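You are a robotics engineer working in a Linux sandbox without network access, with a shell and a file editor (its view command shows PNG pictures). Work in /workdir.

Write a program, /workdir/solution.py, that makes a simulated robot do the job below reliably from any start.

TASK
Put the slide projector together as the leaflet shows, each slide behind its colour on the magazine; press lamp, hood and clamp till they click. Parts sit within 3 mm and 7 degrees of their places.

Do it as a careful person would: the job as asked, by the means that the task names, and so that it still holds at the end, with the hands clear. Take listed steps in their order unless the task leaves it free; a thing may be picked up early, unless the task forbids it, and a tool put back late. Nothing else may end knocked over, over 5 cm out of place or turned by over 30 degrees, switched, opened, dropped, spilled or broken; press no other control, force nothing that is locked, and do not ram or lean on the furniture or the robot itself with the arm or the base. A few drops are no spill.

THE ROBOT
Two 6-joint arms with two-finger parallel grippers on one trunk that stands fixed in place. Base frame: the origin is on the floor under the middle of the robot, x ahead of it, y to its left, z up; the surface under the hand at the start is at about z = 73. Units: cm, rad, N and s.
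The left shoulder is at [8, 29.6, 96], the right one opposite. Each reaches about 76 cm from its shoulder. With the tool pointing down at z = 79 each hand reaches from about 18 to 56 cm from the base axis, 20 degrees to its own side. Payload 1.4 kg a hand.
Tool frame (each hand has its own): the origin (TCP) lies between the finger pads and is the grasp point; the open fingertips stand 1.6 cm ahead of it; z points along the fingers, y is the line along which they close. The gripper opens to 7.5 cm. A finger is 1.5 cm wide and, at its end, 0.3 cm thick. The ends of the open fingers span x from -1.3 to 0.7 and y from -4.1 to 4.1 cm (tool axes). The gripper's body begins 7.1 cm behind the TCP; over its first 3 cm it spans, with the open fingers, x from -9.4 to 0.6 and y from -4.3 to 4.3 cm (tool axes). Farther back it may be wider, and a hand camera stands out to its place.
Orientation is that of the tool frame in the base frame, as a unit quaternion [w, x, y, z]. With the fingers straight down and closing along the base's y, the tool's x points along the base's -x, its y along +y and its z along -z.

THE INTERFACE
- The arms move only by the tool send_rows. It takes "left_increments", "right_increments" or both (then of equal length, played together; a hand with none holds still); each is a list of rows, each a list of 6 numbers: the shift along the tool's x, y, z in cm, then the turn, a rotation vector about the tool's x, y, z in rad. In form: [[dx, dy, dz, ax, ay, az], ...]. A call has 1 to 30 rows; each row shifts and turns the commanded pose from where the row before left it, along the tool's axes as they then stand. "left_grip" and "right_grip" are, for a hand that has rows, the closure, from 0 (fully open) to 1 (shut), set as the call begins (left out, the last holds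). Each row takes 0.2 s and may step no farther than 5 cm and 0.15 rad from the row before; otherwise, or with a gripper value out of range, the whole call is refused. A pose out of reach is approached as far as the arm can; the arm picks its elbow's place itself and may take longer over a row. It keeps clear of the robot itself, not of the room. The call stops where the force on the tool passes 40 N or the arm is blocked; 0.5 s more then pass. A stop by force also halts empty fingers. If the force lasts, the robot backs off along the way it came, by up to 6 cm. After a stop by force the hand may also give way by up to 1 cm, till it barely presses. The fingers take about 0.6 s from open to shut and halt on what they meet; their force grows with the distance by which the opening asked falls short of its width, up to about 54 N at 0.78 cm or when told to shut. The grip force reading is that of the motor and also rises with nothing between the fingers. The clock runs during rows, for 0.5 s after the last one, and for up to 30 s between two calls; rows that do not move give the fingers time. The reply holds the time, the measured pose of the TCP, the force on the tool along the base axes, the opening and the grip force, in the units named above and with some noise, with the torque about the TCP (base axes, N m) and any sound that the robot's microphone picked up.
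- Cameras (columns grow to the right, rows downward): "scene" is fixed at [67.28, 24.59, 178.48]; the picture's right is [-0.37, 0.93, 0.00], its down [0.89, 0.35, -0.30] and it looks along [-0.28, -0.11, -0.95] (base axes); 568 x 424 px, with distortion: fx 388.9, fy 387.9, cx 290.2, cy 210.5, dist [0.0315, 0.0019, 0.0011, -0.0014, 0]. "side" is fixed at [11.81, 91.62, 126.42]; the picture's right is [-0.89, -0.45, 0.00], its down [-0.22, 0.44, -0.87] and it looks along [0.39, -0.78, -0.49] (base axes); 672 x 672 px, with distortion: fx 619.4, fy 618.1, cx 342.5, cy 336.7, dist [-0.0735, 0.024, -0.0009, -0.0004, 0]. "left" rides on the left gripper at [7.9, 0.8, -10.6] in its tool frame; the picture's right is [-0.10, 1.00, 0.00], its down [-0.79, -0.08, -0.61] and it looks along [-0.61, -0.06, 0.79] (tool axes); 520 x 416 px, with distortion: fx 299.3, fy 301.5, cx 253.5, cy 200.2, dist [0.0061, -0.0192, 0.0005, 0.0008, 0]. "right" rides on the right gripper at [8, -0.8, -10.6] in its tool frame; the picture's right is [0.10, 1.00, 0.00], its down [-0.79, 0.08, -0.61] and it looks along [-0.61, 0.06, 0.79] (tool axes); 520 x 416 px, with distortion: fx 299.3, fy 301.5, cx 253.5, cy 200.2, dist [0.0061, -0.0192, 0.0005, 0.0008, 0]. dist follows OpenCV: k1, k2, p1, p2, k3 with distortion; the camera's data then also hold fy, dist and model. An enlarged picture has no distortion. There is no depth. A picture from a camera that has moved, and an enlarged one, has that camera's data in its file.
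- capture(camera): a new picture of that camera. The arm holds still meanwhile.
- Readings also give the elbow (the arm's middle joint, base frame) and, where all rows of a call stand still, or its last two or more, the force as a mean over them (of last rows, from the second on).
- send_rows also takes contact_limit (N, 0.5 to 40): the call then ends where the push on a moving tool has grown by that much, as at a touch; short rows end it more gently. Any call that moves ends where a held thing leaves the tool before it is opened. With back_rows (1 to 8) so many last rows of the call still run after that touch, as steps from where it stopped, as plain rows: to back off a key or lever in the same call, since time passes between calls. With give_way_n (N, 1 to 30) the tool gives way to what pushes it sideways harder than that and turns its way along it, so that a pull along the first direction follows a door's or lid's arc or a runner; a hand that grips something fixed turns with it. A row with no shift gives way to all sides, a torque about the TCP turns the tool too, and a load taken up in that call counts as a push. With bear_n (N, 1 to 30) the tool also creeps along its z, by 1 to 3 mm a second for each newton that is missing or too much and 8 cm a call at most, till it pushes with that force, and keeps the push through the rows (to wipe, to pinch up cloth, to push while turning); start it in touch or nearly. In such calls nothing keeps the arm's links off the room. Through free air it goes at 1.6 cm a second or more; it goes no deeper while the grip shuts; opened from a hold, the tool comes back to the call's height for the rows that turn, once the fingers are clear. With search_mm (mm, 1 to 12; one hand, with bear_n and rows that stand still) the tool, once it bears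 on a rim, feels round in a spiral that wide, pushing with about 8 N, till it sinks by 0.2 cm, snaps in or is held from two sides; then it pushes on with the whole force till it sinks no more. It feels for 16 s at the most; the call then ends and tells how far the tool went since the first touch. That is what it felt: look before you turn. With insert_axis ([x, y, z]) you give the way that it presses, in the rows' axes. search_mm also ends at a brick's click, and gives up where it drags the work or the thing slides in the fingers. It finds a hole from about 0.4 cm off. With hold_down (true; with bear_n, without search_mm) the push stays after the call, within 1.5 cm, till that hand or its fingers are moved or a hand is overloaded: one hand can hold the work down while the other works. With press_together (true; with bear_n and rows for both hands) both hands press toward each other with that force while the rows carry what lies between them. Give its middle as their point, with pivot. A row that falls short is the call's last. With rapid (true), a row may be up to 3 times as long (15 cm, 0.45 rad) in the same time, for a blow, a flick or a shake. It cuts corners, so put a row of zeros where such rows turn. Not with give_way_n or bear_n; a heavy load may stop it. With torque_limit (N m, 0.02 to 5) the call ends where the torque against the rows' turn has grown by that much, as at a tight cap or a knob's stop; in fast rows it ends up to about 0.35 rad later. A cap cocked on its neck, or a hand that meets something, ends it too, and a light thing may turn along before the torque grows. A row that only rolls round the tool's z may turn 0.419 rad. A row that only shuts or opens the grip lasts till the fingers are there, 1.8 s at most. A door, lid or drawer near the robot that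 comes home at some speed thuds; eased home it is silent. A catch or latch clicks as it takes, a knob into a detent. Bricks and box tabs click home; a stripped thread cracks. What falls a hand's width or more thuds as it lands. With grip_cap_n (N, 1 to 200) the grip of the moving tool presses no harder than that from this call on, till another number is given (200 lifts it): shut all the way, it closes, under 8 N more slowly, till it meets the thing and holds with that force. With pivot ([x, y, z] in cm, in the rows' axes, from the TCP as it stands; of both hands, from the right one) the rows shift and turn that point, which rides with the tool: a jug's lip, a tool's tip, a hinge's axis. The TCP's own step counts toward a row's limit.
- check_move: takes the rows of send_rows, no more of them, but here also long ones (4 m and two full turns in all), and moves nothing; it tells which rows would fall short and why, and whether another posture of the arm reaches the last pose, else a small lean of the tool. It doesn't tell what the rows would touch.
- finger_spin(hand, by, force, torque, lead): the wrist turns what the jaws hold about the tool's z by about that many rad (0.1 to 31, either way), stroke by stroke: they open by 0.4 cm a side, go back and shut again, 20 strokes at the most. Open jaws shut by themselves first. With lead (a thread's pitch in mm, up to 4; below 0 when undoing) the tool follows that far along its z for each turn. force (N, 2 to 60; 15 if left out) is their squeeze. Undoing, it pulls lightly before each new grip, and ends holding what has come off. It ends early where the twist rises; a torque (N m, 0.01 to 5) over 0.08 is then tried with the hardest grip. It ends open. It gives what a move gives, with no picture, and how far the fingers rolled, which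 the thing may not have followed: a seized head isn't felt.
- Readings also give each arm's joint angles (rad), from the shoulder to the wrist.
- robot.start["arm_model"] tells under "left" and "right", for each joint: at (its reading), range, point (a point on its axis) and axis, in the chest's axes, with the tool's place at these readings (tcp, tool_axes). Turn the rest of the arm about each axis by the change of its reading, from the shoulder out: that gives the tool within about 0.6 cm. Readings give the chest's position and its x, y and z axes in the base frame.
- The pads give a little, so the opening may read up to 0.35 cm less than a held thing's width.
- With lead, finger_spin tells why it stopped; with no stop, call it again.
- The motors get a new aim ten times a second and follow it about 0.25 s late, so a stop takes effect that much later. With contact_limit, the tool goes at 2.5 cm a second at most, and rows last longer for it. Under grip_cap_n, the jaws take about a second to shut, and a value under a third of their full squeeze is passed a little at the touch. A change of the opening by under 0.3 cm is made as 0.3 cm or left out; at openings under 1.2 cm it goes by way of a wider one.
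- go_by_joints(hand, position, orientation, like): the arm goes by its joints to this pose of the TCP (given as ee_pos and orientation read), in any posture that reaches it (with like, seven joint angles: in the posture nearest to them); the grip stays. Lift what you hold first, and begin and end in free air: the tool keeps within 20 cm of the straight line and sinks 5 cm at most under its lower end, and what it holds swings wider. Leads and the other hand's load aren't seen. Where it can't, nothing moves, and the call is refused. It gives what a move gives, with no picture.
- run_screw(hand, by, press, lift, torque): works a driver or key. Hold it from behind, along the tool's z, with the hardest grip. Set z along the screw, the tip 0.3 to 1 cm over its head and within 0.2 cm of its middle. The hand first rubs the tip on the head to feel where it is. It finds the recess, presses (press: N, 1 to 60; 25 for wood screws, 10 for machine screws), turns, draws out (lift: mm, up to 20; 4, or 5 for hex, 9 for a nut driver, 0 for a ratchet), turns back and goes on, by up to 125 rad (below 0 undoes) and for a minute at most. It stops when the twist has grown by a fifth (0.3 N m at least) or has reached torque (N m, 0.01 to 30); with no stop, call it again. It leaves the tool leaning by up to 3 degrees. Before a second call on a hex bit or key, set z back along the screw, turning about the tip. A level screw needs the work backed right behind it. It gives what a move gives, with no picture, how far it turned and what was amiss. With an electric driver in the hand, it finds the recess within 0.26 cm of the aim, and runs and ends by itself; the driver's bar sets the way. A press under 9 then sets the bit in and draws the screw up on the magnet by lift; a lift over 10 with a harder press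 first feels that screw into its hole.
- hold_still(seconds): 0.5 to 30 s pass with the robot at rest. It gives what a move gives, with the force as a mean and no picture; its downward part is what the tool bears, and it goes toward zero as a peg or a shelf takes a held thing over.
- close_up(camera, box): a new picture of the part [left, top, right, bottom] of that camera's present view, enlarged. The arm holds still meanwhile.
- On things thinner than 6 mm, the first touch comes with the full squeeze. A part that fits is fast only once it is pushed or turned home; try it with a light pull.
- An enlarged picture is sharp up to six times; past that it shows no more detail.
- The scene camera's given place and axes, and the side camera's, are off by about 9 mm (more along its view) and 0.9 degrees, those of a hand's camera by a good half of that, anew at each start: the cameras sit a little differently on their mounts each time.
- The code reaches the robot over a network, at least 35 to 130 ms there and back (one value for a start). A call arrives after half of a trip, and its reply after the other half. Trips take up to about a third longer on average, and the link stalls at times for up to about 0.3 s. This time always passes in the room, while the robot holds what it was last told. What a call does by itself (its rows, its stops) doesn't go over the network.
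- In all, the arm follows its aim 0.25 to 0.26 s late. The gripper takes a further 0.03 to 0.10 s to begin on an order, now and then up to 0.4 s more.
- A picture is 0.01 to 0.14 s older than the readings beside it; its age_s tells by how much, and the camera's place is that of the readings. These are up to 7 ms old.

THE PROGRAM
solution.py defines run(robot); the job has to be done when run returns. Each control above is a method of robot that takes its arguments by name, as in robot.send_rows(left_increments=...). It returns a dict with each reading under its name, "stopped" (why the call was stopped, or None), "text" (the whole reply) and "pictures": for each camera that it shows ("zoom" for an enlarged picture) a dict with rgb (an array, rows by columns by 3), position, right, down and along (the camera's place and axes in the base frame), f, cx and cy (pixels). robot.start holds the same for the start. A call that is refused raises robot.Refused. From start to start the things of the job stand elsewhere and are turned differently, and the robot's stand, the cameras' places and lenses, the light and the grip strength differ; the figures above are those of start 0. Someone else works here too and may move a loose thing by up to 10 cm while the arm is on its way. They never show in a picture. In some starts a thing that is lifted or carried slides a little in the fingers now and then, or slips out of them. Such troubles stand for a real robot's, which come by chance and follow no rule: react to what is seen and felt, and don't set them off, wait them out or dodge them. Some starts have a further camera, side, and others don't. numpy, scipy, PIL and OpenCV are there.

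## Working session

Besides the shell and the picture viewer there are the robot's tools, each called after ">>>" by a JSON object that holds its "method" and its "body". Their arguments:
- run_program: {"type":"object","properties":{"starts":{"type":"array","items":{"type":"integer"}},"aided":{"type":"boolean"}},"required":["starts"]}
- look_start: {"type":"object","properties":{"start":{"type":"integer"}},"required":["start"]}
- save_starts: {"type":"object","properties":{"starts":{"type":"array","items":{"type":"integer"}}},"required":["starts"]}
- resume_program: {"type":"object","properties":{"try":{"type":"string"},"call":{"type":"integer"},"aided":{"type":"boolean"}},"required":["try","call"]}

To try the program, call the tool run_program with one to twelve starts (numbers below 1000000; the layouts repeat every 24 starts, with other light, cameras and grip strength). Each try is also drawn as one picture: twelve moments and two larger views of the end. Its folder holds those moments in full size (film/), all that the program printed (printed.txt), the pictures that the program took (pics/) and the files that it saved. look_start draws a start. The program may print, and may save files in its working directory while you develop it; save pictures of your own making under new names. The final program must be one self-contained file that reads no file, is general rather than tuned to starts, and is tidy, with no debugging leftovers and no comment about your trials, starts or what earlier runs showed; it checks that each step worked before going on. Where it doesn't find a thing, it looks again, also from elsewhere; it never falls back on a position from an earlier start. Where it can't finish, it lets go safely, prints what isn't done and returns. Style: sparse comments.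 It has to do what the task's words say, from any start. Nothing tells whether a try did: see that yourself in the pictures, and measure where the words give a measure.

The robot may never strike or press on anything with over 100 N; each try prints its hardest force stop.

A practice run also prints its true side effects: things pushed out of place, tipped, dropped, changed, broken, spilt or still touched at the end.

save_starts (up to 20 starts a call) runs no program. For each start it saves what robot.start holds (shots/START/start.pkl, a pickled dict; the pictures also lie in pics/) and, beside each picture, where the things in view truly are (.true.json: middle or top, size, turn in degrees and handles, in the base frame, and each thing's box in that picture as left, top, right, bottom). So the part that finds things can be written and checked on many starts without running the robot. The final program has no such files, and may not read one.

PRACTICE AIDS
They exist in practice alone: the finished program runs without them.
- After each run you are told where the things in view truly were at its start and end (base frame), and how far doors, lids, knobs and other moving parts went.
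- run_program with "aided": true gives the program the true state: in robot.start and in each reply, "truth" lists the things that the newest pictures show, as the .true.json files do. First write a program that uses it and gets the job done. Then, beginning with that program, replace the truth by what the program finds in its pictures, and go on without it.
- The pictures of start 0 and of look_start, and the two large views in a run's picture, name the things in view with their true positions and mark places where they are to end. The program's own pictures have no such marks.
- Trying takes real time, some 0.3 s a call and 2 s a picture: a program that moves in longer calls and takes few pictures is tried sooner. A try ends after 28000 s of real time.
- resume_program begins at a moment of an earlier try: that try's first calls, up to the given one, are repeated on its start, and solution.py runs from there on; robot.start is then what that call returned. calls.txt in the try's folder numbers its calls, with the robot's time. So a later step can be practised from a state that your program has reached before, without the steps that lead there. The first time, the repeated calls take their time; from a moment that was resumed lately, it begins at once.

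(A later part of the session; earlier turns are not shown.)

```bash
cd /workdir && cat src/plan.py src/act.py
```

```text
def hand_points():
    """Points on the hand: place at zero opening, the side of the finger they move with, and the room they need."""
    out = []
    for z in [*np.arange(1.55, -3, -0.38), *np.arange(-3.5, -7, -0.9)]:
        back, thick = np.interp(-z, [-1.55, 5.3], [-0.6, -9.4]), np.interp(-z, [-1.55, 1.1, 5.3], [0.3, 0.8, 2.4])
        for x in np.linspace(0.7, back, int((0.7 - back) / (0.4 if z > -3 else 1.0)) + 2):
            room = 0.13 + 0.06 * max(-z, 0)
            out += [(x, s * y, z, s, room) for s in SIGNS for y in (max(-0.03 * z, 0), thick)]
    out += [(x, y, z, 0, 0.7) for x in np.linspace(-9.4, 0.7, 6) for y in np.linspace(-4.3, 4.3, 6) for z in (-7.1, -9)]
    out += [(x - 4.4, y, z, 0, 0.9) for z, r in ((-11, 3.2), (-13.5, 3.2), (-16, 4), (-18.5, 4.2), (-21, 4.2), (-25, 4)) for x, y in circle(r, n=10)]
    out += [(x, 0, -12.4, 0, 1.2) for x in (0, 2, 4, 6)] + [(-9.3, y, -11, 0, 0.7) for y in (-1.6, 1.6)]
    out += [(8.7 + x, y, -12.1 + z, 0, 0.6) for x, z in circle(1.5, n=4) for y in (-1.8, 0, 1.8)]
    out = np.array(out)
    return out[:, :3], out[:, 3], out[:, 4]


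HAND, FINGER_SIDE, ROOM = hand_points()
PAD = (FINGER_SIDE != 0) & (np.abs(HAND[:, 1]) < 0.06) & (HAND[:, 2] > -1.5)


def hand_at(opening):
    return HAND + np.outer(FINGER_SIDE * opening / 2, EY)


def clearance(T, points, room, scene, limit=1.5):
    """For each pose, the least distance from the table and from the things that its points keep beyond their room."""
    T = T.reshape(-1, 4, 4)
    least = ((T[:, 2, :3] @ points.T + T[:, 2, 3:] - TOP) - room).min(1)
    size = np.linalg.norm(points, axis=1).max()
    for model, pose in scene:
        local = inv(pose) @ T
        near = np.flatnonzero((least > -1) & (np.linalg.norm(local[:, :3, 3] - model.centre, axis=1) < size + model.radius + limit))
        for part in np.array_split(near, 1 + len(near) // 400) if len(near) else ():
            P = np.float32(points) @ np.float32(local[part, :3, :3].transpose(0, 2, 1)) + np.float32(local[part, None, :3, 3])
            i, j = np.nonzero((np.abs(P - model.centre) < model.high.max(0) - model.centre + limit).all(-1))
            np.minimum.at(least, part[i], model.distance(P[i, j]) - room[j])
    return least


def raised(T, way):
    out = T.copy()
    out[..., :3, 3] += way
    return out


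def way_out(T):
    """The direction in which open fingers leave a part: between straight up and straight back."""
    y, z = T[..., :3, 1], T[..., :3, 2]
    return unit(EZ - y * y[..., 2:] - z)


class Grasps:
    """The ways of holding one kind of part: tool poses in the part's frame, with width and cost."""

    def __init__(self, poses, widths, costs):
        self.poses, self.widths, self.costs = map(np.array, (poses, widths, costs))

    @classmethod
    def around(cls, model, families):
        poses, widths, costs = [], [], []
        for axis, width, anchors, cost in families:
            first = np.cross(axis, EZ if abs(axis[2]) < 0.5 else EX)
            zs = [rot(axis, a) @ first for a in np.radians(np.arange(0, 360, 7.5))]
            R = np.array([np.column_stack([np.cross(s * axis, z), s * axis, z]) for z in zs for s in SIGNS])
            T = np.array([frame(r, anchor - r @ [-0.2, 0, 0.75]) for anchor in anchors for r in R])
            gaps = model.distance(hand_at(width + 0.3) @ T[:, :3, :3].transpose(0, 2, 1) + T[:, None, :3, 3])
            touch = np.minimum(*[(gaps[:, PAD & (FINGER_SIDE == s)] < 0.28).sum(1) for s in SIGNS])
            good = ((gaps - np.where(FINGER_SIDE, 0.05, ROOM)).min(1) > 0) & (touch >= 5)
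            off = np.linalg.norm(T[:, :2, 3] - model.centre[:2], axis=1)
            poses.append(T[good])
            widths.append(np.full(good.sum(), width))
            costs.append((cost + 2.0 / np.maximum(touch, 1) + 0.04 * off)[good])
        return cls(*map(np.concatenate, (poses, widths, costs)))


def plate_grasps(thickness, inset, edge_cost):
    ring = [(0, y, z) for y in (-inset, 0, inset) for z in (-inset, 0, inset) if y or z]
    along = (-1.5, 0, 1.5)
    return [(EX, thickness, ring, 0), (EY, 5.0, [(0, 0, v) for v in along], edge_cost), (EZ, 5.0, [(0, v, 0) for v in along], edge_cost)]


def spins(axis, count):
    return [turn(axis, 2 * np.pi * k / count) for k in range(count)]


FAMILIES = {
    'lamp': [(EY, 2.2, [(0, 0, z) for z in (2.9, 3.6, 4.3)], 0)],
    'mirror': plate_grasps(0.6, 1.6, 0.6), 'filter': plate_grasps(0.4, 1.6, 0.6), 'condenser': plate_grasps(0.78, 2.0, 0),
    **{c: plate_grasps(0.3, 1.65, 1.5) for c in LABELS},
    'hood': [(EY, 2.9, [(x, 0, z) for x in (-3.6, -2, -0.5, 1, 2.2) for z in (7.7, 7.95)], 0)],
    'lens': [(EY, 3.82, [(x, 0, z) for x in (-1, -0.5, 0, 0.4) for z in (0, 0.25)], 0), (EY, 4.36, [(2.7, 0, 0)], 0.5)],
    'clamp': [(EY, 5.38, [(x, 0, z) for x in (-0.5, 0, 0.5) for z in (1.6, 2.3, 2.9)], 0),
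              *[(EY, 0.7, [(x, s * 2.34, z) for x in (-0.5, 0.5) for z in (0.9, 1.7)], 1) for s in SIGNS],
              (EZ, 0.64, [(x, y, 3.45) for x in (-0.5, 0.5) for y in (-1, 0, 1)], 1), (EX, 2.46, [(0, y, 3.1) for y in (-2.2, 0, 2.2)], 0.5)],
    'magazine': [(EY, 5.67, [(x, 0, 1.7) for x in (-4, -2, 0, 2, 4)], 0), (EX, 0.32, [(-5.5, y, 1.9) for y in (-0.6, 0.6)], 1.5)]}
SQUARE = [a @ b for a in spins(EX, 4) for b in spins(EZ, 2)]
ALIKE = {'lamp': spins(EZ, 36), 'lens': spins(EX, 36), 'mirror': spins(EX, 4), 'filter': SQUARE, 'condenser': SQUARE, 'clamp': spins(EZ, 2),
         'hood': [np.eye(4)], 'magazine': [np.eye(4)], **{c: spins(EZ, 2) for c in LABELS}}
ROUND = {'lamp': EZ, 'lens': EX}
STANDS = {'lamp': [turn(EY, np.pi / 2)], 'lens': [np.eye(4)], 'hood': [np.eye(4)], 'magazine': [np.eye(4)], 'condenser': spins(EX, 4),
          'mirror': spins(EX, 4), 'clamp': [np.eye(4), turn(EY, np.pi / 2), turn(EY, -np.pi / 2)]}
PICK_GAP, DROP_GAP, BACK_OFF = 0.45, 0.28, 5.0


@lru_cache(None)
def grasps_of(kind):
    return Grasps.around(MODELS[kind], FAMILIES[kind])


def ease(arm, T, lift):
    """The cost of working at tool poses: infinite out of reach, least upright and well within it."""
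    q, spare, free = arm.solve(T)
    cost = np.full(len(T), np.inf)
    k = np.flatnonzero((spare > 0.7) & (free > 0.06))
    for way in (lift * EZ, BACK_OFF * way_out(T[k])) if len(k) else ():
        _, more_spare, more_free = arm.solve(raised(T[k], way))
        spare[k], free[k] = np.minimum(spare[k], more_spare + 0.3), np.minimum(free[k], more_free + 0.02)
    wrist = T[:, :2, 3] + T[:, :2, :3] @ arm.kin.wrist - arm.kin.base[:2]
    k = (spare > 0.7) & (free > 0.06) & (wrist[:, 0] > 8) & (np.linalg.norm(wrist, axis=1) > 15)
    cost[k] = (np.maximum(1 - spare / 4, 0) ** 2 + np.maximum(1 - free / 0.25, 0) ** 2 + 2.0 * (1 + T[:, 2, 2]) ** 2 + 0.5 * (1 + T[:, 2, 2]))[k]
    return cost


class Station:
    """A pose of a part with the cost of each grasp there, by arm, taking the best of its like poses."""

    def __init__(self, kind, poses, lift, gap, extra=0.0, wider=0.0, grasps=None):
        self.grasps, self.model, self.poses, self.lift = grasps or grasps_of(kind), MODELS[kind], np.array(poses), lift
        self.extra, self.gaps = np.broadcast_to(extra, len(poses)), gap + np.broadcast_to(wider, len(poses))

    def rate(self, arms, scene, wanted=None):
        grasps = self.grasps
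        wanted = np.arange(len(grasps.poses)) if wanted is None else wanted
        T = (self.poses[:, None] @ grasps.poses[wanted]).reshape(-1, 4, 4)
        opening = np.minimum(grasps.widths[wanted] + 2 * self.gaps[:, None], 7.5).ravel()
        cost = np.full((len(arms), len(T)), np.inf)
        k = np.flatnonzero(T[:, 2, 2] < -0.35)
        cost[:, k] = [ease(arm, T[k], self.lift) for arm in arms] if len(k) else 0
        for width in np.unique(opening):
            k, least = np.flatnonzero((opening == width) & np.isfinite(cost).any(0)), NEAR
            for back, up in ((0, 0), (1.2, 0), (2.8, 0), (BACK_OFF, 0), (0, 2.5)):
                around = scene if up else [*scene, (self.model, self.poses[0])]
                least = np.minimum(least, clearance(raised(T[k], back * way_out(T[k]) + up * EZ), hand_at(width), ROOM, around))
                cost[:, k[least <= 0]] = np.inf
                k, least = k[least > 0], least[least > 0]
            cost[:, k] += 0.6 * np.maximum(1 - least / 0.2, 0)
        cost = cost.reshape(len(arms), len(self.poses), -1) + self.extra[:, None]
        self.cost = np.full((len(arms), len(grasps.poses)), np.inf)
        self.best = np.zeros(self.cost.shape, int)
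        self.cost[:, wanted], self.best[:, wanted] = cost.min(1), cost.argmin(1)
        return self

    def tool(self, a, g):
        k = self.best[a, g]
        return self.poses[k] @ self.grasps.poses[g], min(self.grasps.widths[g] + 2 * self.gaps[k], 7.5)


def start_station(thing):
    T, kind = thing.pose, thing.kind
    if kind in ROUND:
        level = np.cross(EZ, T[:3, :3] @ ROUND[kind])
        if np.linalg.norm(level) > 0.3:
            T = T @ frame(Rot.align_vectors([ROUND[kind], unit(level) @ T[:3, :3]], [ROUND[kind], EY])[0].as_matrix())
        return Station(kind, [T @ S for S in ALIKE[kind]], 3, PICK_GAP)
    if kind == 'hood':
        skew = np.radians([0, 15, -15, 30, -30, 45, -45, 55, -55])
        return Station(kind, [T @ turn(EZ, a) for a in skew], 3, PICK_GAP, 1.5 * (skew != 0) + 4 * skew ** 2, 3 * (skew != 0))
    return Station(kind, [T], 3, PICK_GAP)


def resting(kind, R, x, y, level):
    model = MODELS[kind]
    centre = R @ model.centre
    return frame(R, [x - centre[0], y - centre[1], level - (model.points @ R[2]).min()])


def free_spots(world, thing, scene, count=8):
    """Level places, well inside the table or a tray, that are the farthest from everything."""
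    size = np.linalg.norm(thing.model.high.max(0) - thing.model.centre) * 0.8
    ring = np.column_stack([circle(size + 0.5, n=12), np.zeros(12)])
    outline = np.float32(world.outline[:, :2])
    spots = [(x, y, level) for x in np.arange(27, 62, 2.0) for y in np.arange(-56, 70, 2.0) for level in [world.level([x, y, TOP])]
             if cv2.pointPolygonTest(outline, (x, y), True) > size + 3 and all(world.level(p) == level for p in ring + [x, y, TOP])]
    T, room = np.array([shift(p) for p in spots]), np.zeros(len(spots))
    for radius in [0.4 * size, *(size + np.arange(-1, 7))]:
        points = np.array([(x, y, z + 0.25 * max(radius - size, 0)) for x, y in circle(radius, n=int(4 * radius) + 4) for z in (0.7, 2.5)])
        free = clearance(T, points, np.full(len(points), 0.55), scene) > 0
        T, room = (T[free], room[free]) if radius <= size + 0.1 else (T, room + free * (room >= radius - size - 1.1))
    rank = room - 0.15 * np.min([np.abs(np.linalg.norm(T[:, :2, 3] - arm.kin.base[:2], axis=1) - 38) for arm in world.arms], 0)
    chosen = []
    for P in T[np.argsort(-rank), :3, 3]:
        if len(chosen) < count and all(np.linalg.norm(P - Q) > 9 for Q in chosen):
            chosen.append(P)
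    return chosen


class Move:
    """One pick and place: the arm, the grasp and the two stations."""

    def __init__(self, a, g, first, second, cost):
        self.a, self.g, self.first, self.second, self.cost = a, g, first, second, cost


def best_move(first, second, rest=0.0):
    cost = first.cost + second.cost + first.grasps.costs
    a, g = np.unravel_index(cost.argmin(), cost.shape)
    return Move(a, g, first, second, cost[a, g] + rest)


def shortlist(station, count=25):
    cost = station.cost + station.grasps.costs
    order = [k[np.isfinite(c[k])] for c in cost for k in [np.argsort(c)]]
    return np.unique(np.concatenate([k[np.unique((np.linspace(0, 1, count) ** 1.5 * (len(k) - 1)).astype(int))] for k in order if len(k)] + [[]])).astype(int)


REGRASP = 2.5


def plan_moves(world, thing, goal, favour=None):
    """The first move of the cheapest way to bring a part to its goal, at once or by putting it down in between."""
    arms, kind, scene = world.arms, thing.kind, world.scene([thing])
    start = start_station(thing).rate(arms, scene)
    goal.rate(arms, scene)
    if favour:
        start.cost[favour.a, favour.g] -= 0.4
    best = best_move(start, goal)
    floor = (start.cost + start.grasps.costs).min() + (goal.cost + goal.grasps.costs).min() + REGRASP
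    if best.cost <= floor or kind not in STANDS:
        return best
    wanted = np.union1d(shortlist(start), shortlist(goal))
    between, spots = [], free_spots(world, thing, scene)
    if not len(wanted) or not spots:
        return best
    for x, y, level in spots:
        for S in STANDS[kind]:
            for heading in spins(EZ, 18):
                T = resting(kind, (heading @ S)[:3, :3], x, y, level)
                between.append(Station(kind, [T], 3, PICK_GAP))
    T = np.array([s.poses[0] for s in between])[:, None] @ start.grasps.poses[wanted]
    low = clearance(T[:len(STANDS[kind]) * 18:18], HAND[::3], ROOM[::3] - 0.1, []).reshape(len(STANDS[kind]), -1) > 0
    rough = np.full((len(arms), *T.shape[:2]), np.inf)
    usable = (T[..., 2, 2] < -0.35) & np.tile(np.repeat(low, 18, 0), (len(between) // (18 * len(low)), 1))
    rough[:, usable] = [ease(arm, T[usable], 3) for arm in arms]
    rough += start.grasps.costs[wanted]
    bound = sum((rough + s.cost[:, None, wanted]).min((0, 2)) for s in (start, goal)) + REGRASP
    for k in np.argsort(bound)[:60]:
        if bound[k] >= best.cost - 0.2:
            break
        middle = between[k].rate(arms, scene, wanted)
        move = best_move(start, middle, best_move(middle, goal).cost + REGRASP)
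        best = move if move.cost < best.cost else best
    return best


DOWN = np.diag([-1.0, 1, -1])
SIGHT = np.radians(29)
SAFE, CEILING = 1.4, TOP + 10.5
STICK = np.array([3.5, 6, -8, 4, 2.5, 2.5]) / 1000
STIFFNESS = np.array([80, 80, 80, 20, 10, 10]) * 100.0


class Trouble(Exception):
    """A step went otherwise than planned."""


def between(A, B, share):
    return frame(A[:3, :3] @ rot(rotvec(A[:3, :3].T @ B[:3, :3]), share), A[:3, 3] + share * (B[:3, 3] - A[:3, 3]))


def apart(A, B):
    d = difference(A, B)
    return np.linalg.norm(d[:3]), np.linalg.norm(d[3:])


def paced(poses, speed):
    """Evenly spaced poses along a chain, closer at both ends."""
    lengths = np.array([max(d, 28 * a) for d, a in map(apart, poses, poses[1:])]) + 1e-6
    marks, total = np.concatenate([[0], np.cumsum(lengths)]), lengths.sum()
    out, at = [], 0.0
    while at < total - 1e-9:
        at = min(at + min(speed, 0.8 + 0.5 * at, 0.5 + 0.4 * (total - at)), total)
        k = min(np.searchsorted(marks, at), len(lengths)) - 1
        out.append(between(poses[k], poses[k + 1], (at - marks[k]) / lengths[k]))
    return out


def shaken(arm, aims, sizes):
    """Aims with a slight wobble that keeps the joints from sticking."""
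    phase = np.pi / 2 * (np.arange(len(aims))[:, None] + [0.5, 1.5, 1.5, 1.5, 0.5, 0.5])
    wobble = np.sign(np.sin(phase)) * STICK * np.reshape(sizes, (-1, 1))
    return [arm.kin.forward(q) for q in arm.kin.solve(np.array(aims))[0] + wobble]


def yielding(arm, force):
    """How far the soft joints give under a downward force at the tool."""
    axes, points, _ = arm.axes(arm.q)
    lever = np.cross(axes, arm.read[:3, 3] - points)[:, 2]
    return -force * lever / STIFFNESS, force * lever @ (lever / STIFFNESS)


def leaning(yaw, tilt=0.0):
    """Fingers pointing down, then leant toward a heading, with the camera behind them."""
    return rot(EZ, yaw) @ rot(EY, -tilt) @ DOWN


def aimed(arm, point, yaw, zenith, distance):
    R = leaning(yaw, zenith - SIGHT)
    return frame(R, point - R @ (arm.mount[:3, 3] + distance * np.array([-np.sin(SIGHT), 0, np.cos(SIGHT)])))


def within_reach(arm, T):
    for _ in range(4):
        q, spare, _ = arm.solve(T)
        if spare < 0.5:
            T = raised(T, (0.55 - spare) * 1.2 * unit(arm.kin.base - apply(T, arm.kin.wrist)) * [1, 1, 0])
    return np.clip(arm.solve(T)[0], arm.kin.range[:, 0] + 0.03, arm.kin.range[:, 1] - 0.03)


def skeleton(arm, q):
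    joints, T = arm.axes(q)[1], arm.kin.forward(q)
    hand = apply(T, [(0, 0, 0), (0, 0, 4), (7, 0, -11), (-6, 0, -8), (-4.4, 0, -15)])
    return np.vstack([np.linspace(joints[2], joints[3], 4), joints[4], hand])


def gap(A, B):
    return np.linalg.norm(A.reshape(-1, 1, 3) - B.reshape(-1, 3), axis=-1).min()


class Body:
    """Moves the arms clear of all that is known, and looks through the cameras."""

    def __init__(self, robot):
        self.robot, self.world = robot, World(robot.start)
        self.arms, self.clicks = self.world.arms, 0

    def call(self, name, **arguments):
        reply = getattr(self.robot, name)(**arguments)
        for arm in self.arms:
            self.world.follow(arm, arm.take(reply))
        self.clicks += 'click' in reply['text']
        return reply

    def send(self, arm, aims, opening=None, **options):
        """Commands poses, one a row, and keeps track of the last."""
        if opening is not None:
            options[arm.side + '_grip'] = float(np.clip(1 - opening / 7.5, 0, 1))
        for k in range(0, len(aims), 30):
            chain = [arm.aim, *aims[k:k + 30]]
            rows = [[*S[:3, 3].tolist(), *rotvec(S).tolist()] for S in (inv(A) @ B for A, B in zip(chain, chain[1:]))]
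            stopped = self.call('send_rows', **{arm.side + '_increments': rows}, **options)['stopped']
            arm.aim = chain[-1]
            if stopped:
                arm.aim, arm.rests = arm.read, 0
                raise Trouble(f'the {arm.side} arm was stopped: {stopped}')

    def grip(self, arm, opening, **options):
        self.send(arm, [arm.aim] * 2, opening, **options)

    def move(self, arm, poses, speed=1.5, steady=False, **options):
        """Moves through free air; a steady move ends in a dying wobble, which brings the tool much nearer."""
        aims = paced([arm.aim, *map(arm.reading, poses)], speed)
        if steady:
            aims += shaken(arm, aims[-1:] * 13, [*np.linspace(1.9, 0.7, 12), 0])
        self.send(arm, aims, **options)
        if steady and (arm.rests < 2 or apart(arm.aim, arm.read)[0] < 0.6):
            arm.rests += 1
            arm.aim = between(arm.aim, arm.read, max(1 / arm.rests, 0.3))
        elif apart(arm.aim, arm.read)[0] > 1.6:
            self.relax(arm)
            raise Trouble(f'the {arm.side} arm was held up')

    def feel(self, arm, T):
        """Moves slowly, wobbling, toward a pose that may lie beyond a touch."""
        aims = paced([arm.aim, arm.reading(T)], 0.18)
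        self.send(arm, shaken(arm, aims + aims[-1:] * 4, [1.1] * len(aims) + [1.1, 1.1, 0.8, 0]))

    def relax(self, arm):
        self.send(arm, paced([arm.aim, arm.read], 1.5))

    def load(self, arm):
        return next((t for t in self.world.things.values() if t.parent is arm), None)

    def outline(self, arm, opening):
        """Points on a hand and its load, with the room that each needs."""
        load, points, room = self.load(arm), hand_at(opening), np.minimum(ROOM, 0.7)
        skin = apply(load.local, load.model.skin(0.8)) if load else np.zeros((0, 3))
        return np.vstack([points, skin]), np.concatenate([room, np.zeros(len(skin))])

    def room(self, arm, poses, opening):
        return clearance(np.array(poses), *self.outline(arm, opening), self.world.scene([self.load(arm)]), NEAR)

    def clear_above(self, arm, T, opening):
        """Poses from T up to where there is room enough to travel."""
        poses = [arm.true(within_reach(arm, raised(T, h * EZ))) if h else T for h in np.arange(0, 17, 1.5)]
        low = np.array([apply(P, self.outline(arm, opening)[0])[:, 2].min() for P in poses])
        return poses[:np.argmax(np.minimum(self.room(arm, poses, opening), SAFE + 0.2) + 0.1 * np.minimum(low, CEILING)) + 1]

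    def route(self, arm, end, opening):
        """Joint angles along the lowest arch to a pose that leaves room all the way."""
        q0, q1 = arm.q, arm.solve(end)[0]
        count = int(max(np.abs(q1 - q0).max() / 0.08, apart(arm.pose, end)[0] / 2)) + 2
        line = [arm.true(q) for q in np.linspace(q0, q1, count)]
        low, high = sorted((line[0][2, 3], line[-1][2, 3]))
        ends, best = self.room(arm, [line[0], line[-1]], opening), None
        for level in (low, high, *(high + np.array([2, 4, 7, 10, 14, 20]))):
            heights = lambda T: np.arange(T[2, 3], level, 1.5)
            poses = [(line[0], z) for z in heights(line[0])] + [(T, max(T[2, 3], level)) for T in line] + [(line[-1], z) for z in heights(line[-1])[::-1]]
            way = [within_reach(arm, raised(T, (z - T[2, 3]) * EZ)) for T, z in poses]
            room = self.room(arm, [arm.true(q) for q in way], opening)
            short = (np.minimum(SAFE, np.minimum(*[e + 0.3 * np.arange(len(way))[::s] for e, s in zip(ends - 0.25, (1, -1))])) - room).max()
            if best is None or short < best[0]:
                best = short, way
            if short <= 0:
                break
        if best[0] > SAFE - 0.3:
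            raise Trouble(f'the {arm.side} arm has no free way')
        return best[1]

    def other(self, arm):
        return self.arms[arm is self.arms[0]]

    def travel(self, arm, end, opening=None):
        width = arm.opening if opening is None else opening
        way, other = self.route(arm, end, max(width, arm.opening)), self.other(arm)
        if gap(np.array([skeleton(arm, q) for q in way[::2] + way[-1:]]), skeleton(other, other.q)) < 16:
            self.park(other)
        self.move(arm, [*map(arm.true, way[1:-1]), end], 3.9, opening=opening)

    def park(self, arm):
        side = np.sign(arm.kin.base[1])
        T = frame(leaning(1.3 * side), [13, 56 * side, 102])
        if apart(arm.pose, T)[0] > 6:
            self.move(arm, [arm.true(q) for q in self.route(arm, T, arm.opening)[1:]], 3.9)

    def picture(self, arm, box):
        picture = self.robot.close_up(camera=arm.side, box=[int(v) for v in box])['pictures']['zoom']
        self.world.follow(arm, pose_of(picture) @ inv(arm.mount))
        return View(picture, arm.camera.pose)

    def look(self, arm, point, radius):
        """A picture by a hand's camera that takes in a ball about a point."""
        lens, Q = arm.lens, apply(inv(arm.camera.pose), point)
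        half = lens['size'] / 2 * np.clip(2 * radius * lens['f'] / Q[2] / lens['size'][1], 0.2, 0.8)
        middle = np.clip(Q[:2] / Q[2] * lens['f'] + [lens['cx'], lens['cy']], half, lens['size'] * [1, 0.81] - half)
        return self.picture(arm, [*(middle - half), *(middle + half)])

    def vantage(self, arm, point, distance, yaws, zeniths, extra=lambda T: 0.0):
        """The handiest of some poses from which a hand's camera sees a point."""
        T = np.array([aimed(arm, point, yaw, zenith, distance) for yaw in yaws for zenith in np.radians(zeniths)])
        cost = ease(arm, T, 0)
        k = np.flatnonzero(np.isfinite(cost))
        if len(k):
            cost[k] += np.where(self.room(arm, T[k], 7.5) > SAFE, [extra(P) for P in T[k]], np.inf)
        return T[cost.argmin()] if np.isfinite(cost.min()) else None

    def heading(self, arm, point):
        x, y = (point - arm.kin.base)[:2]
        return np.arctan2(y, x)

    def overview(self):
        """The whole table in one sharp picture from the camera overhead."""
        for arm in self.arms:
            self.park(arm)
        wide = self.robot.capture(camera='scene')['pictures']['scene']
        view = View(wide, self.world.overhead.pose)
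        table = np.array([[x, y, TOP + 1] for x in np.arange(24, 86, 2.0) for y in np.arange(-58, 72, 2.0)])
        uv = view.project(table)
        uv = uv[view.holds(uv, 0)]
        size = (view.size * view.f / np.median(view.depth(table)) / 9.5).astype(int)
        spaced = lambda values, k: np.clip(np.linspace(values.min(), values.max() - size[k], int(np.ptp(values) / (size[k] - 3)) + 1), 0, view.size[k] - size[k]).astype(int)
        corners = [(x, y) for y in spaced(uv[:, 1], 1) for x in spaced(uv[(uv[:, 1] >= y) & (uv[:, 1] <= y + size[1]), 0], 0)]
        tiles = [self.robot.close_up(camera='scene', box=[*map(int, c), *map(int, c + size)])['pictures']['zoom'] for c in corners]
        return Survey(View(stitch(wide, tiles), view.pose))

    def find_fingers(self, arm):
        """Learns how the camera sits on the hand from the open fingers."""
        world, view = self.world, self.picture(arm, np.repeat(arm.lens['size'][None], 2, 0).ravel() * [0.25, 0.31, 0.73, 0.79])
        result = fit(view, finger_model(round(arm.opening, 2)), arm.pose, 2 * world.filter.doubt(world.seen_from(arm.camera, arm)) + BLUR)
        if result.support > 0.45:
            world.absorb(view, arm.camera, arm, result)
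        return result.support > 0.45

    def get_bearings(self, arm):
        """Learns the errors of an arm from views of the projector and of the tray on its side."""
        world = self.world
        trays = sorted((t for t in world.things.values() if 'tray' in t.name), key=lambda t: np.linalg.norm(t.centre - arm.kin.base))
        inward = -np.sign(arm.kin.base[1])
        for thing, swing in [(world['projector'], 0), (world['projector'], 60), *[(tray, -45) for tray in trays[:1]]]:
            wish = self.heading(arm, thing.centre) + inward * np.radians(swing)
            T = self.vantage(arm, thing.centre, 33, wish + np.radians([0, 20, -20, 40, -40]), (30, 40, 50),
                             lambda T: 2 * abs(wrap(np.arctan2(-T[1, 0], -T[0, 0]) - wish)))
            if T is not None:
                self.travel(arm, T)
                world.observe(self.look(arm, thing.centre, 16), arm.camera)
```

```bash
cd /workdir && cat src/job.py src/debug.py t4.py build.sh lib.py all24.sh
```

```text
class Seat:
    """Where a part belongs on its holder, and the heights over it at which to stop and look on the way in."""

    def __init__(self, holder, place, stops, catch=None):
        self.holder, self.pose, self.stops, self.catch = holder, shift(place), stops, catch


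def plate_seat(slot_name):
    return Seat('projector', (SLOTS[slot_name][0], AXIS_Y, AXIS_Z), (2.5,))


SEATS = {
    'lamp': Seat('projector', (SOCKET_X, AXIS_Y, 3.1), (1.8,), catch=(0, 0, 6.0)),
    'mirror': plate_seat('mirror'), 'condenser 1': plate_seat('rear'), 'condenser 2': plate_seat('front'), 'filter': plate_seat('filter'),
    'hood': Seat('projector', (HOOD_X, AXIS_Y, DECK), (6.6, 1.2), catch=(0, 0, 8.45)),
    'lens': Seat('projector', (CRADLE_X + LENS_OFFSET, AXIS_Y, AXIS_Z), (2.4,)),
    'clamp': Seat('projector', (CRADLE_X, AXIS_Y, 5.2), (2.6,), catch=(0, 0, 3.77)),
    'magazine': Seat('projector', (*WELL, DECK), (1.2,))}
GRIP = 30
SEARCH = [(0, 0), (0, 0), *circle(0.13, n=4)[[0, 2, 1, 3]], *circle(0.25, n=6)[[1, 4, 2, 5, 0, 3]]]


class Job(Body):
    def goal(self, thing, seat):
        T = self.world[seat.holder].pose @ seat.pose
        return Station(thing.kind, [T @ S for S in ALIKE[thing.kind]], seat.stops[0] + 1, DROP_GAP)

    def inspect(self, arm, thing, point=None):
        view = self.look(arm, thing.centre if point is None else point, thing.model.radius + 3.5)
        return self.world.observe(view, arm.camera, thing)

    def post_witness(self, worker, point, poses):
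        """Sets the other hand where its camera sees a point from the side; returns that arm if it could."""
        arm, world = self.other(worker), self.world
        busy = np.array([skeleton(worker, q) for q in [worker.q, *worker.solve(np.array(poses))[0]]])
        own = unit((point - apply(poses[-1], worker.mount[:3, 3])) * [1, 1, 0])
        hidden = [(finger_model(round(worker.opening, 2)), poses[-1]), *world.scene([self.load(worker)])]
        targets = point + np.array([(x, y, z) for x in (-1.5, 1.5) for y in (-1.5, 1.5) for z in (-0.5, 1.5)])

        def cost(T):
            eye = apply(T, arm.mount[:3, 3])
            blocked = (cast(eye, unit(targets - eye), hidden)[0] < np.linalg.norm(targets - eye, axis=1) - 2.5).mean()
            crowded = gap(skeleton(arm, arm.solve(T)[0]), busy) < 19
            return np.inf if crowded else 3 * blocked + (unit((point - eye) * [1, 1, 0]) @ own) ** 2 + 0.5 * (apart(T, arm.pose)[0] > 12)

        T = self.vantage(arm, point, 50, self.heading(arm, point) + np.radians(np.arange(-60, 61, 15)), (45, 55), cost)
        seen = apply(inv(arm.pose) @ inv(frame()), point) - arm.mount[:3, 3]
        in_view = unit(seen) @ [-np.sin(SIGHT), 0, np.cos(SIGHT)] > 0.985 and np.linalg.norm(seen) < 65
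        if T is not None and not (in_view and cost(arm.pose) < cost(T)):
            self.travel(arm, T, 7.5)
        return arm if T is not None else None

    def approach(self, thing, seat):
        """Brings a hand over a part and plans again on what it sees there."""
        move = plan_moves(self.world, thing, self.goal(thing, seat))
        for _ in range(4):
            if not np.isfinite(move.cost):
                raise Trouble(f'no way to take the {thing.name}')
            arm, (T, opening) = self.arms[move.a], move.first.tool(move.a, move.g)
            self.travel(arm, self.clear_above(arm, raised(T, BACK_OFF * way_out(T)), opening)[-1], max(opening, 4.0))
            if not self.inspect(arm, thing).good:
                raise Trouble(f'the {thing.name} is not where it was')
            move = plan_moves(self.world, thing, self.goal(thing, seat), move)
            distance, angle = apart(T, move.first.tool(move.a, move.g)[0])
            if np.isfinite(move.cost) and self.arms[move.a] is arm and distance < 2 and angle < 0.3:
                return move
        raise Trouble(f'no steady view of the {thing.name}')

    def pick(self, thing, move):
        world, arm, grasps = self.world, self.arms[move.a], move.first.grasps
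        grasp, width, like = grasps.poses[move.g], grasps.widths[move.g], move.first.best[move.a, move.g]
        T, opening = move.first.tool(move.a, move.g)
        way = way_out(T)
        self.move(arm, [*self.clear_above(arm, raised(T, BACK_OFF * way), opening)[::-1], raised(T, 2.8 * way)], steady=True, opening=opening)
        self.inspect(arm, thing)
        T = start_station(thing).poses[like] @ grasp
        self.move(arm, [raised(T, 2.2 * way), T], 0.4, steady=True)
        if apart(arm.pose, T)[0] > 0.22:
            self.move(arm, [T], steady=True)
        if apart(arm.pose, T)[0] > 0.4:
            raise Trouble(f'the fingers met something at the {thing.name}')
        self.grip(arm, 0, grip_cap_n=GRIP)
        if not -0.45 < arm.opening - width < 0.3 or arm.opening < 0.08:
            self.grip(arm, max(opening, arm.opening + 0.6))
            raise Trouble(f'the fingers did not close on the {thing.name}')
        off = inv(arm.pose) @ T
        local = shift(off[0, 3], 0, off[2, 3]) @ turn(EY, rotvec(off)[1]) @ inv(grasp)
        lever = carry([0, 0, 0.7], local[:3, 3])
        cov = both(arm.pose) @ lever @ spread([0.1, 0.03, 0.1], [1.2, 2, 1.2]) @ lever.T @ both(arm.pose).T
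        world.put(thing.name, arm.pose @ local, cov, arm)
        arm.width = arm.opening
        self.move(arm, [raised(arm.pose, 2.2 * EZ)], 0.8)
        self.move(arm, self.clear_above(arm, arm.pose, arm.opening))

    def holding(self, arm, thing):
        if arm.opening < arm.width - min(0.5 * arm.width, 0.5):
            raise Trouble(f'the {thing.name} slipped out')

    def choose(self, arm, thing, station, width):
        """The best of a station's like poses for a part as it now lies in the hand, and the opening to let it go."""
        held = Station(thing.kind, station.poses, station.lift, DROP_GAP, grasps=Grasps([inv(thing.local)], [width], [0]))
        held.extra = np.array([0.15 * apart(T, thing.pose)[1] for T in held.poses])
        held.rate([arm], self.world.scene([thing]))
        return held.poses[held.best[0, 0]] if np.isfinite(held.cost[0, 0]) else None

    def set_in(self, arm, thing, pose, holder, stops, slack):
        """Lowers a held part to a pose under the eye of both cameras."""
        relative = inv(holder.pose) @ pose if holder else pose
        target = lambda: holder.pose @ relative if holder else relative
        tool = lambda height, aside=(0, 0): raised(target(), [*aside, height]) @ inv(thing.local)
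        height = lambda: thing.pose[2, 3] - target()[2, 3]
        stage = self.clear_above(arm, tool(stops[0] + 1), arm.opening)
        self.travel(arm, stage[-1])
        witness = self.post_witness(arm, apply(target(), thing.model.centre) + stops[-1] * EZ, stage[::-1] + [tool(0)])

        def watch():
            self.holding(arm, thing)
            fits = [self.inspect(eye, thing, (thing.centre + apply(target(), thing.model.centre)) / 2) for eye in (arm, witness) if eye]
            if not any(f.good for f in fits):
                raise Trouble(f'the {thing.name} is not seen in the hand')

        def sink(rim, floor, aside):
            reach = np.clip(yielding(arm, 4.0)[1], 0.9, 1.5)
            while True:
                self.feel(arm, tool(max(rim - reach, floor - 0.5), aside))
                print(f'    sink {height():.2f} miss', (inv(target()) @ thing.pose)[:3, 3], np.degrees(rotvec(inv(target()) @ thing.pose)))
                if height() < floor + slack or height() > rim - 0.3:
                    return height() < floor + slack
                rim = height()

        watch()
        self.move(arm, stage[::-1], 2.0)
        for stop, floor in zip(stops, [*stops[1:], 0]):
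            for aside in SEARCH:
                self.move(arm, [raised(arm.pose, max(stop - height(), 0) * EZ), tool(stop, aside)], 0.8, steady=True)
                watch()
                for _ in range(3):
                    if np.linalg.norm((thing.pose @ inv(thing.local) - tool(stop, aside))[:2, 3]) > 0.09:
                        self.move(arm, [tool(stop, aside)], steady=True)
                if sink(stop - 0.5, floor, aside):
                    break
            else:
                raise Trouble(f'the {thing.name} does not go in')

    def let_go(self, arm, thing, width, holder):
        world = self.world
        self.relax(arm)
        self.grip(arm, min(max(width, arm.opening) + 2 * DROP_GAP, 7.5))
        lever = carry(thing.centre, thing.pose[:3, 3])
        world.hand_over(thing, holder, lever @ spread(0.08, 2) @ lever.T)
        T = raised(arm.pose, BACK_OFF * way_out(arm.pose))
        self.feel(arm, raised(arm.pose, 1.8 * way_out(arm.pose)))
        self.move(arm, self.clear_above(arm, T, arm.opening))

    def misfit(self, thing, seat):
        """How far a part is from its seat, in cm and rad."""
        goal = self.world[seat.holder].pose @ seat.pose
        distance = np.linalg.norm(thing.centre - apply(goal, thing.model.centre))
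        if thing.kind in ROUND:
            return distance, np.arccos(np.clip((thing.pose[:3, :3] @ ROUND[thing.kind]) @ goal[:3, :3] @ ROUND[thing.kind], -1, 1))
        return distance, min(apart(thing.pose, goal @ S)[1] for S in ALIKE[thing.kind])

    def press(self, thing, seat):
        """Presses a part home with shut fingertips, harder and harder until it clicks."""
        world, point = self.world, lambda: apply(thing.pose, seat.catch)
        tips = np.array([(x, y, 1.5) for x in (-0.5, 0.7) for y in (-0.3, 0.3)])
        choices = []
        for arm in self.arms:
            out = self.heading(arm, point())
            for tilt in np.radians(np.arange(0, 46, 7.5)):
                for roll in np.radians(np.arange(-105, 106, 15)):
                    R = leaning(out, tilt) @ rot(EZ, roll)
                    depth = tips @ R[2]
                    tip = R @ np.average(tips, 0, np.exp(-(depth - depth.min()) / 0.15))
                    choices.append((arm, frame(R, -np.array([*tip[:2], depth.min()])), 2 * tilt))
        cost = np.array([ease(arm, raised(T, point())[None], 3)[0] + extra for arm, T, extra in choices])
        cost[clearance(np.array([raised(T, point() + 0.3 * EZ) for _, T, _ in choices]), hand_at(0), ROOM, world.scene([thing])) <= 0] = np.inf
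        if not np.isfinite(cost.min()):
            raise Trouble(f'no way to press the {thing.name}')
        arm, T, _ = choices[cost.argmin()]
        tool = lambda height: raised(T, point() + height * EZ)
        self.travel(arm, self.clear_above(arm, tool(2), 3.0)[-1], 3.0)
        self.inspect(arm, thing)
        self.move(arm, [tool(2), tool(0.5)], steady=True, opening=0)
        self.inspect(arm, thing)
        self.move(arm, [tool(0.4)], steady=True)
        self.feel(arm, tool(-0.4))
        clicks = self.clicks
        for force in range(6, 45, 4):
            q = arm.kin.solve(arm.reading(tool(arm.pose[2, 3] - tool(0)[2, 3])))[0]
            self.send(arm, paced([arm.aim, arm.kin.forward(q + yielding(arm, force)[0])], 0.6))
            print('    press', force, (arm.pose - tool(0))[:3, 3])
            if self.clicks > clicks or arm.force[2] > 31:
                break
        self.relax(arm)
        self.move(arm, [tool(1.5), *self.clear_above(arm, tool(3), 3.0)], opening=3.0)
        return arm, self.clicks > clicks

    def fit_part(self, name, seat):
        world, thing = self.world, self.world[name]
        for _ in range(4):
            move = self.approach(thing, seat)
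            arm, width, final = self.arms[move.a], move.first.grasps.widths[move.g], move.second.gaps[0] == DROP_GAP
            clicks = self.clicks
            self.pick(thing, move)
            pose = self.choose(arm, thing, move.second, width)
            if pose is None:
                raise Trouble(f'no way to set the {name} down')
            holder = world[seat.holder] if final else None
            self.set_in(arm, thing, pose, holder, seat.stops if final else (1.0,), 0.7 if seat.catch else 0.3)
            self.let_go(arm, thing, width, holder)
            if final:
                if seat.catch and self.clicks == clicks:
                    arm, _ = self.press(thing, seat)
                for eye in (arm, self.other(arm)):
                    self.inspect(eye, thing)
                print(name, 'misfit', self.misfit(thing, seat), (inv(holder.pose) @ thing.pose)[:3, 3], self.clicks)
                return

    def run(self):
        world = self.world
        world.take_stock(self.overview())
        for arm in self.arms:
            self.find_fingers(arm)
            self.get_bearings(arm)
            self.park(arm)
        seats = SEATS | {c: Seat('magazine', (1.5 * (k - 3), 0, 2.875), (2.7,)) for k, c in enumerate(LABELS)}
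        for name, seat in seats.items():
            self.fit_part(name, seat)
        for arm in self.arms:
            self.park(arm)


def run(robot):
    Job(robot).run()


# ---- development only ----
import pickle, time, traceback
np.set_printoptions(precision=2, suppress=True, linewidth=200)

_print, OUT, TAIL = print, open('trace.txt', 'w'), []
def print(*a, **k):
    _print(*a, **k, file=OUT, flush=True)
    text = ' '.join(map(str, a))
    if not text.startswith(' ') and text: TAIL.append(text[-200:].replace('\n', ' | '))

class Logged:
    def __init__(self, robot):
        self.robot, self.start, self.Refused, self.n, self.last = robot, robot.start, robot.Refused, 0, robot.start
        self.add('start', {}, robot.start)
    def add(self, name, args, r):
        d = {k: v for k, v in r.items() if k != 'pictures'}
        d['pictures'] = {c: {k: v for k, v in p.items() if k != 'rgb'} for c, p in r.get('pictures', {}).items()}
        if type(self.robot).__name__ != 'Replay':
            with open('log.pkl', 'ab') as f:
                pickle.dump((name, args, d), f)
    def __getattr__(self, name):
        def call(**k):
            self.n += 1
            r = getattr(self.robot, name)(**k)
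            self.add(name, k, r); self.last = r
            if name == 'send_rows':
                h = 'left' if 'left_increments' in k else 'right'
                extra = [l[:230] for l in r['text'].split('\n') if not l.startswith(('left_', 'right_', 'clock', 'chest', 'left joints allow', 'right joints allow'))]
                print(f"    #{self.n} t={r['clock']} {h[0]} n={len(k[h + '_increments'])} {r[h + '_ee_pos']} F{r[h + '_wrist_force']} op={r[h + '_opening']}/{r[h + '_grasp_force']}", r['stopped'] or '', *extra)
            return r
        return call

def traced(cls, name, show):
    plain = getattr(cls, name)
    def wrapper(self, *a, **k):
        text = show(self, None, *a, **k)
        if text: print(text)
        out = plain(self, *a, **k)
        return out
    setattr(cls, name, wrapper)

_confirm = World.confirm
def confirm(self, view, camera, thing, suspect=False):
    before, rel = thing.local, inv(camera.pose) @ thing.pose
    r = _confirm(self, view, camera, thing, suspect)
    d = difference(inv(camera.pose) @ thing.pose, rel)
    print(f"{'  *' if suspect else '   '}{thing.name[:9]}{'' if r.good else '!!'} {r.support:.2f}/{r.count}/c{r.cost:.0f} d={np.linalg.norm(d[:3]):.2f},{np.degrees(np.linalg.norm(d[3:])):.1f}", end='\n' if suspect else ';')
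    return r
World.confirm = confirm
_observe = World.observe
def observe(self, view, camera, focus=None):
    print(f'    @{LOG.n} {camera.parent.side[0] if camera.parent else "top"}', end='')
    r = _observe(self, view, camera, focus)
    if not focus: print()
    with open('views.pkl', 'ab') as f:
        pickle.dump((LOG.n, view.pose, {n: t.pose for n, t in self.things.items()}, [(a.pose, a.opening) for a in self.arms]), f)
    return r
World.observe = observe
_plan = plan_moves
def plan_moves(world, thing, goal, favour=None):
    t = time.process_time(); m = _plan(world, thing, goal, favour)
    tilt = lambda st: np.degrees(np.arccos(-st.tool(m.a, m.g)[0][2, 2]))
    print(f"  plan {thing.name} {'LR'[m.a]} g={m.g} w={m.first.grasps.widths[m.g]} cost={m.cost:.2f} tilts {tilt(m.first):.0f}>{tilt(m.second):.0f}", '' if m.second is goal else f'via {m.second.poses[0][:3, 3]}', f'{time.process_time() - t:.1f}s')
    return m
for _n in ('approach', 'pick', 'let_go', 'press', 'post_witness', 'set_in'):
    traced(Job, _n, lambda self, _, *a, _n=_n, **k: f'  {_n}')
traced(Job, 'fit_part', lambda self, _, name, *a, **k: f'== {name} (call {LOG.n})')

def run(robot):
    global LOG
    LOG = Logged(robot)
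    try:
        Job(LOG).run()
    except Exception:
        print(traceback.format_exc())
    print('cpu', time.process_time())
    OUT.close()
    _print(*TAIL[-4:], sep='\n')
from lib import *
import time
def world_of(s):
    D,out=pickle.load(open(f'v/det{s}.pkl','rb')); W=World(startof(s)); W.outline=out
    for n,T in D.items(): W.put(n,T,spread(.1,1))
    return W
def seats(W):
    P=W['projector'].pose; M=P@shift(*WELL,DECK); ax=lambda x:P@shift(x,AXIS_Y,AXIS_Z)
    return [('lamp',P@shift(SOCKET_X,AXIS_Y,3.2),4),('mirror',ax(-11),6),('condenser 1',ax(-5),6),('condenser 2',ax(-.6),6),('filter',ax(-2.8),6),('hood',P@shift(HOOD_X,AXIS_Y,DECK),7.5),
      ('lens',ax(CRADLE_X),4),('clamp',P@shift(CRADLE_X,AXIS_Y,5.2),4),('magazine',M,4)]+[(c,M@shift(1.5*(k-3),0,2.875),6) for k,c in enumerate(LABELS)]
def desc(st,a,g):
    T,o=st.tool(a,g); return f"{np.degrees(np.arccos(-T[2,2])):.0f}"
def runplan(W,only=None):
    line=''; tot=0
    for n,G,lift in seats(W):
        t=W[n]; goal=Station(t.kind,[G@S for S in ALIKE[t.kind]],lift,DROP_GAP)
        if n in LABELS[1:-1]: t.local=G; continue
        m=plan_moves(W,t,goal); tot+=min(m.cost,20)
        if np.isfinite(m.cost): line+=f" {n[:4]}{'' if m.second is goal else '*'}{m.cost:.1f}"
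        else: line+=f" {n[:4].upper()}:"+('s' if not np.isfinite(m.first.cost.min()) else '')+('g' if not np.isfinite(goal.cost.min()) else '')
        t.local=G
    return line,tot
if __name__=='__main__':
  for s in map(int,sys.argv[1:]):
    for X in ([None,42] if os.environ.get("BOTH") else [None]):
        t0=time.time(); W=world_of(s); P=W['projector']
        if X: P.local=shift(min(X-P.local[0,3],0),0,0)@P.local
        line,tot=runplan(W); print(s,X,line,f'{time.time()-t0:.0f}s')
#!/bin/bash
# build.sh [dev|final] [extra file]
cd /workdir
cat src/kin.py src/shape.py src/models.py src/see.py src/find.py src/world.py src/plan.py src/act.py src/job.py > build.py
[ "$1" != final ] && cat src/debug.py $2 >> build.py
python -c "import ast;ast.parse(open('/workdir/build.py').read())" && cp build.py solution.py && wc -l solution.py
from dev import *
for _f in ('shape', 'models', 'see', 'find', 'world', 'plan', 'act', 'job'):
    exec(compile(open(f'/workdir/src/{_f}.py').read(), f'/workdir/src/{_f}.py', 'exec'))
def getview(path, T=None):
    p = loadpic(path); return View(p, camT(p) if T is None else T)
def draw(view, items, others=(), s=1.5, gamma=.7, flip=False, spacing=2.5, label=''):
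    im = cv2.resize((255 * (view.rgb[:, :, ::-1] / 255.) ** gamma).astype(np.uint8), None, fx=s, fy=s, interpolation=cv2.INTER_CUBIC)
    for k, (m, T) in enumerate(items):
        e = Edges(view, m, T, list(others) + [x for j, x in enumerate(items) if j != k], spacing, 6000, 1.0)
        uv = ((e.place(view, T)[1] + .5) * s - .5).round().astype(int)
        im[uv[:, 1], uv[:, 0]] = np.where(e.weight[:, None] > .5, [(0, 0, 255), (255, 0, 255), (255, 255, 0)][k % 3], (0, 255, 255))
    if flip: im = im[::-1, ::-1].copy()
    cv2.putText(im, label, (3, 12), 0, .45, (0, 255, 255), 1)
    return im
def camcov(view, T, s=1., a=3.):
    tcp = view.eye + 13 * view.pose[:3, 2]; A = carry(tcp, T[:3, 3]); return A @ spread(s, a) @ A.T
def Y(d): return turn(EZ, np.radians(d))
def rundir(s): return f'/workdir/runs/{"009" if s < 12 else "010"}_start{s}'
def mosaic(s):
    d = rundir(s) + '/pics/'
    wide = loadpic(d + '004_scene') if os.path.exists(d + '004_scene.png') else loadpic(sorted(glob.glob(d + '*_scene.png'))[1])
    tiles = [p for p in map(loadpic, sorted(glob.glob(d + '*_zoom.png'))) if p['position'][2] > 130]
    return View(stitch(wide, tiles), camT(wide))
def truth(s): return loadlog(rundir(s))[0][2]['truth']
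def tpose(r,h):
    q=r[h+'_orientation']; return frame(Rot.from_quat([q[1],q[2],q[3],q[0]]).as_matrix(),r[h+'_ee_pos'])
def startof(s): return pickle.load(open(f'/workdir/shots/{s}/start.pkl','rb'))
export OMP_NUM_THREADS=1 OPENBLAS_NUM_THREADS=1
python $1 $(seq 0 11) > v/o1.txt 2>&1 & python $1 $(seq 12 23) > v/o2.txt 2>&1; wait; cat v/o1.txt v/o2.txt
```

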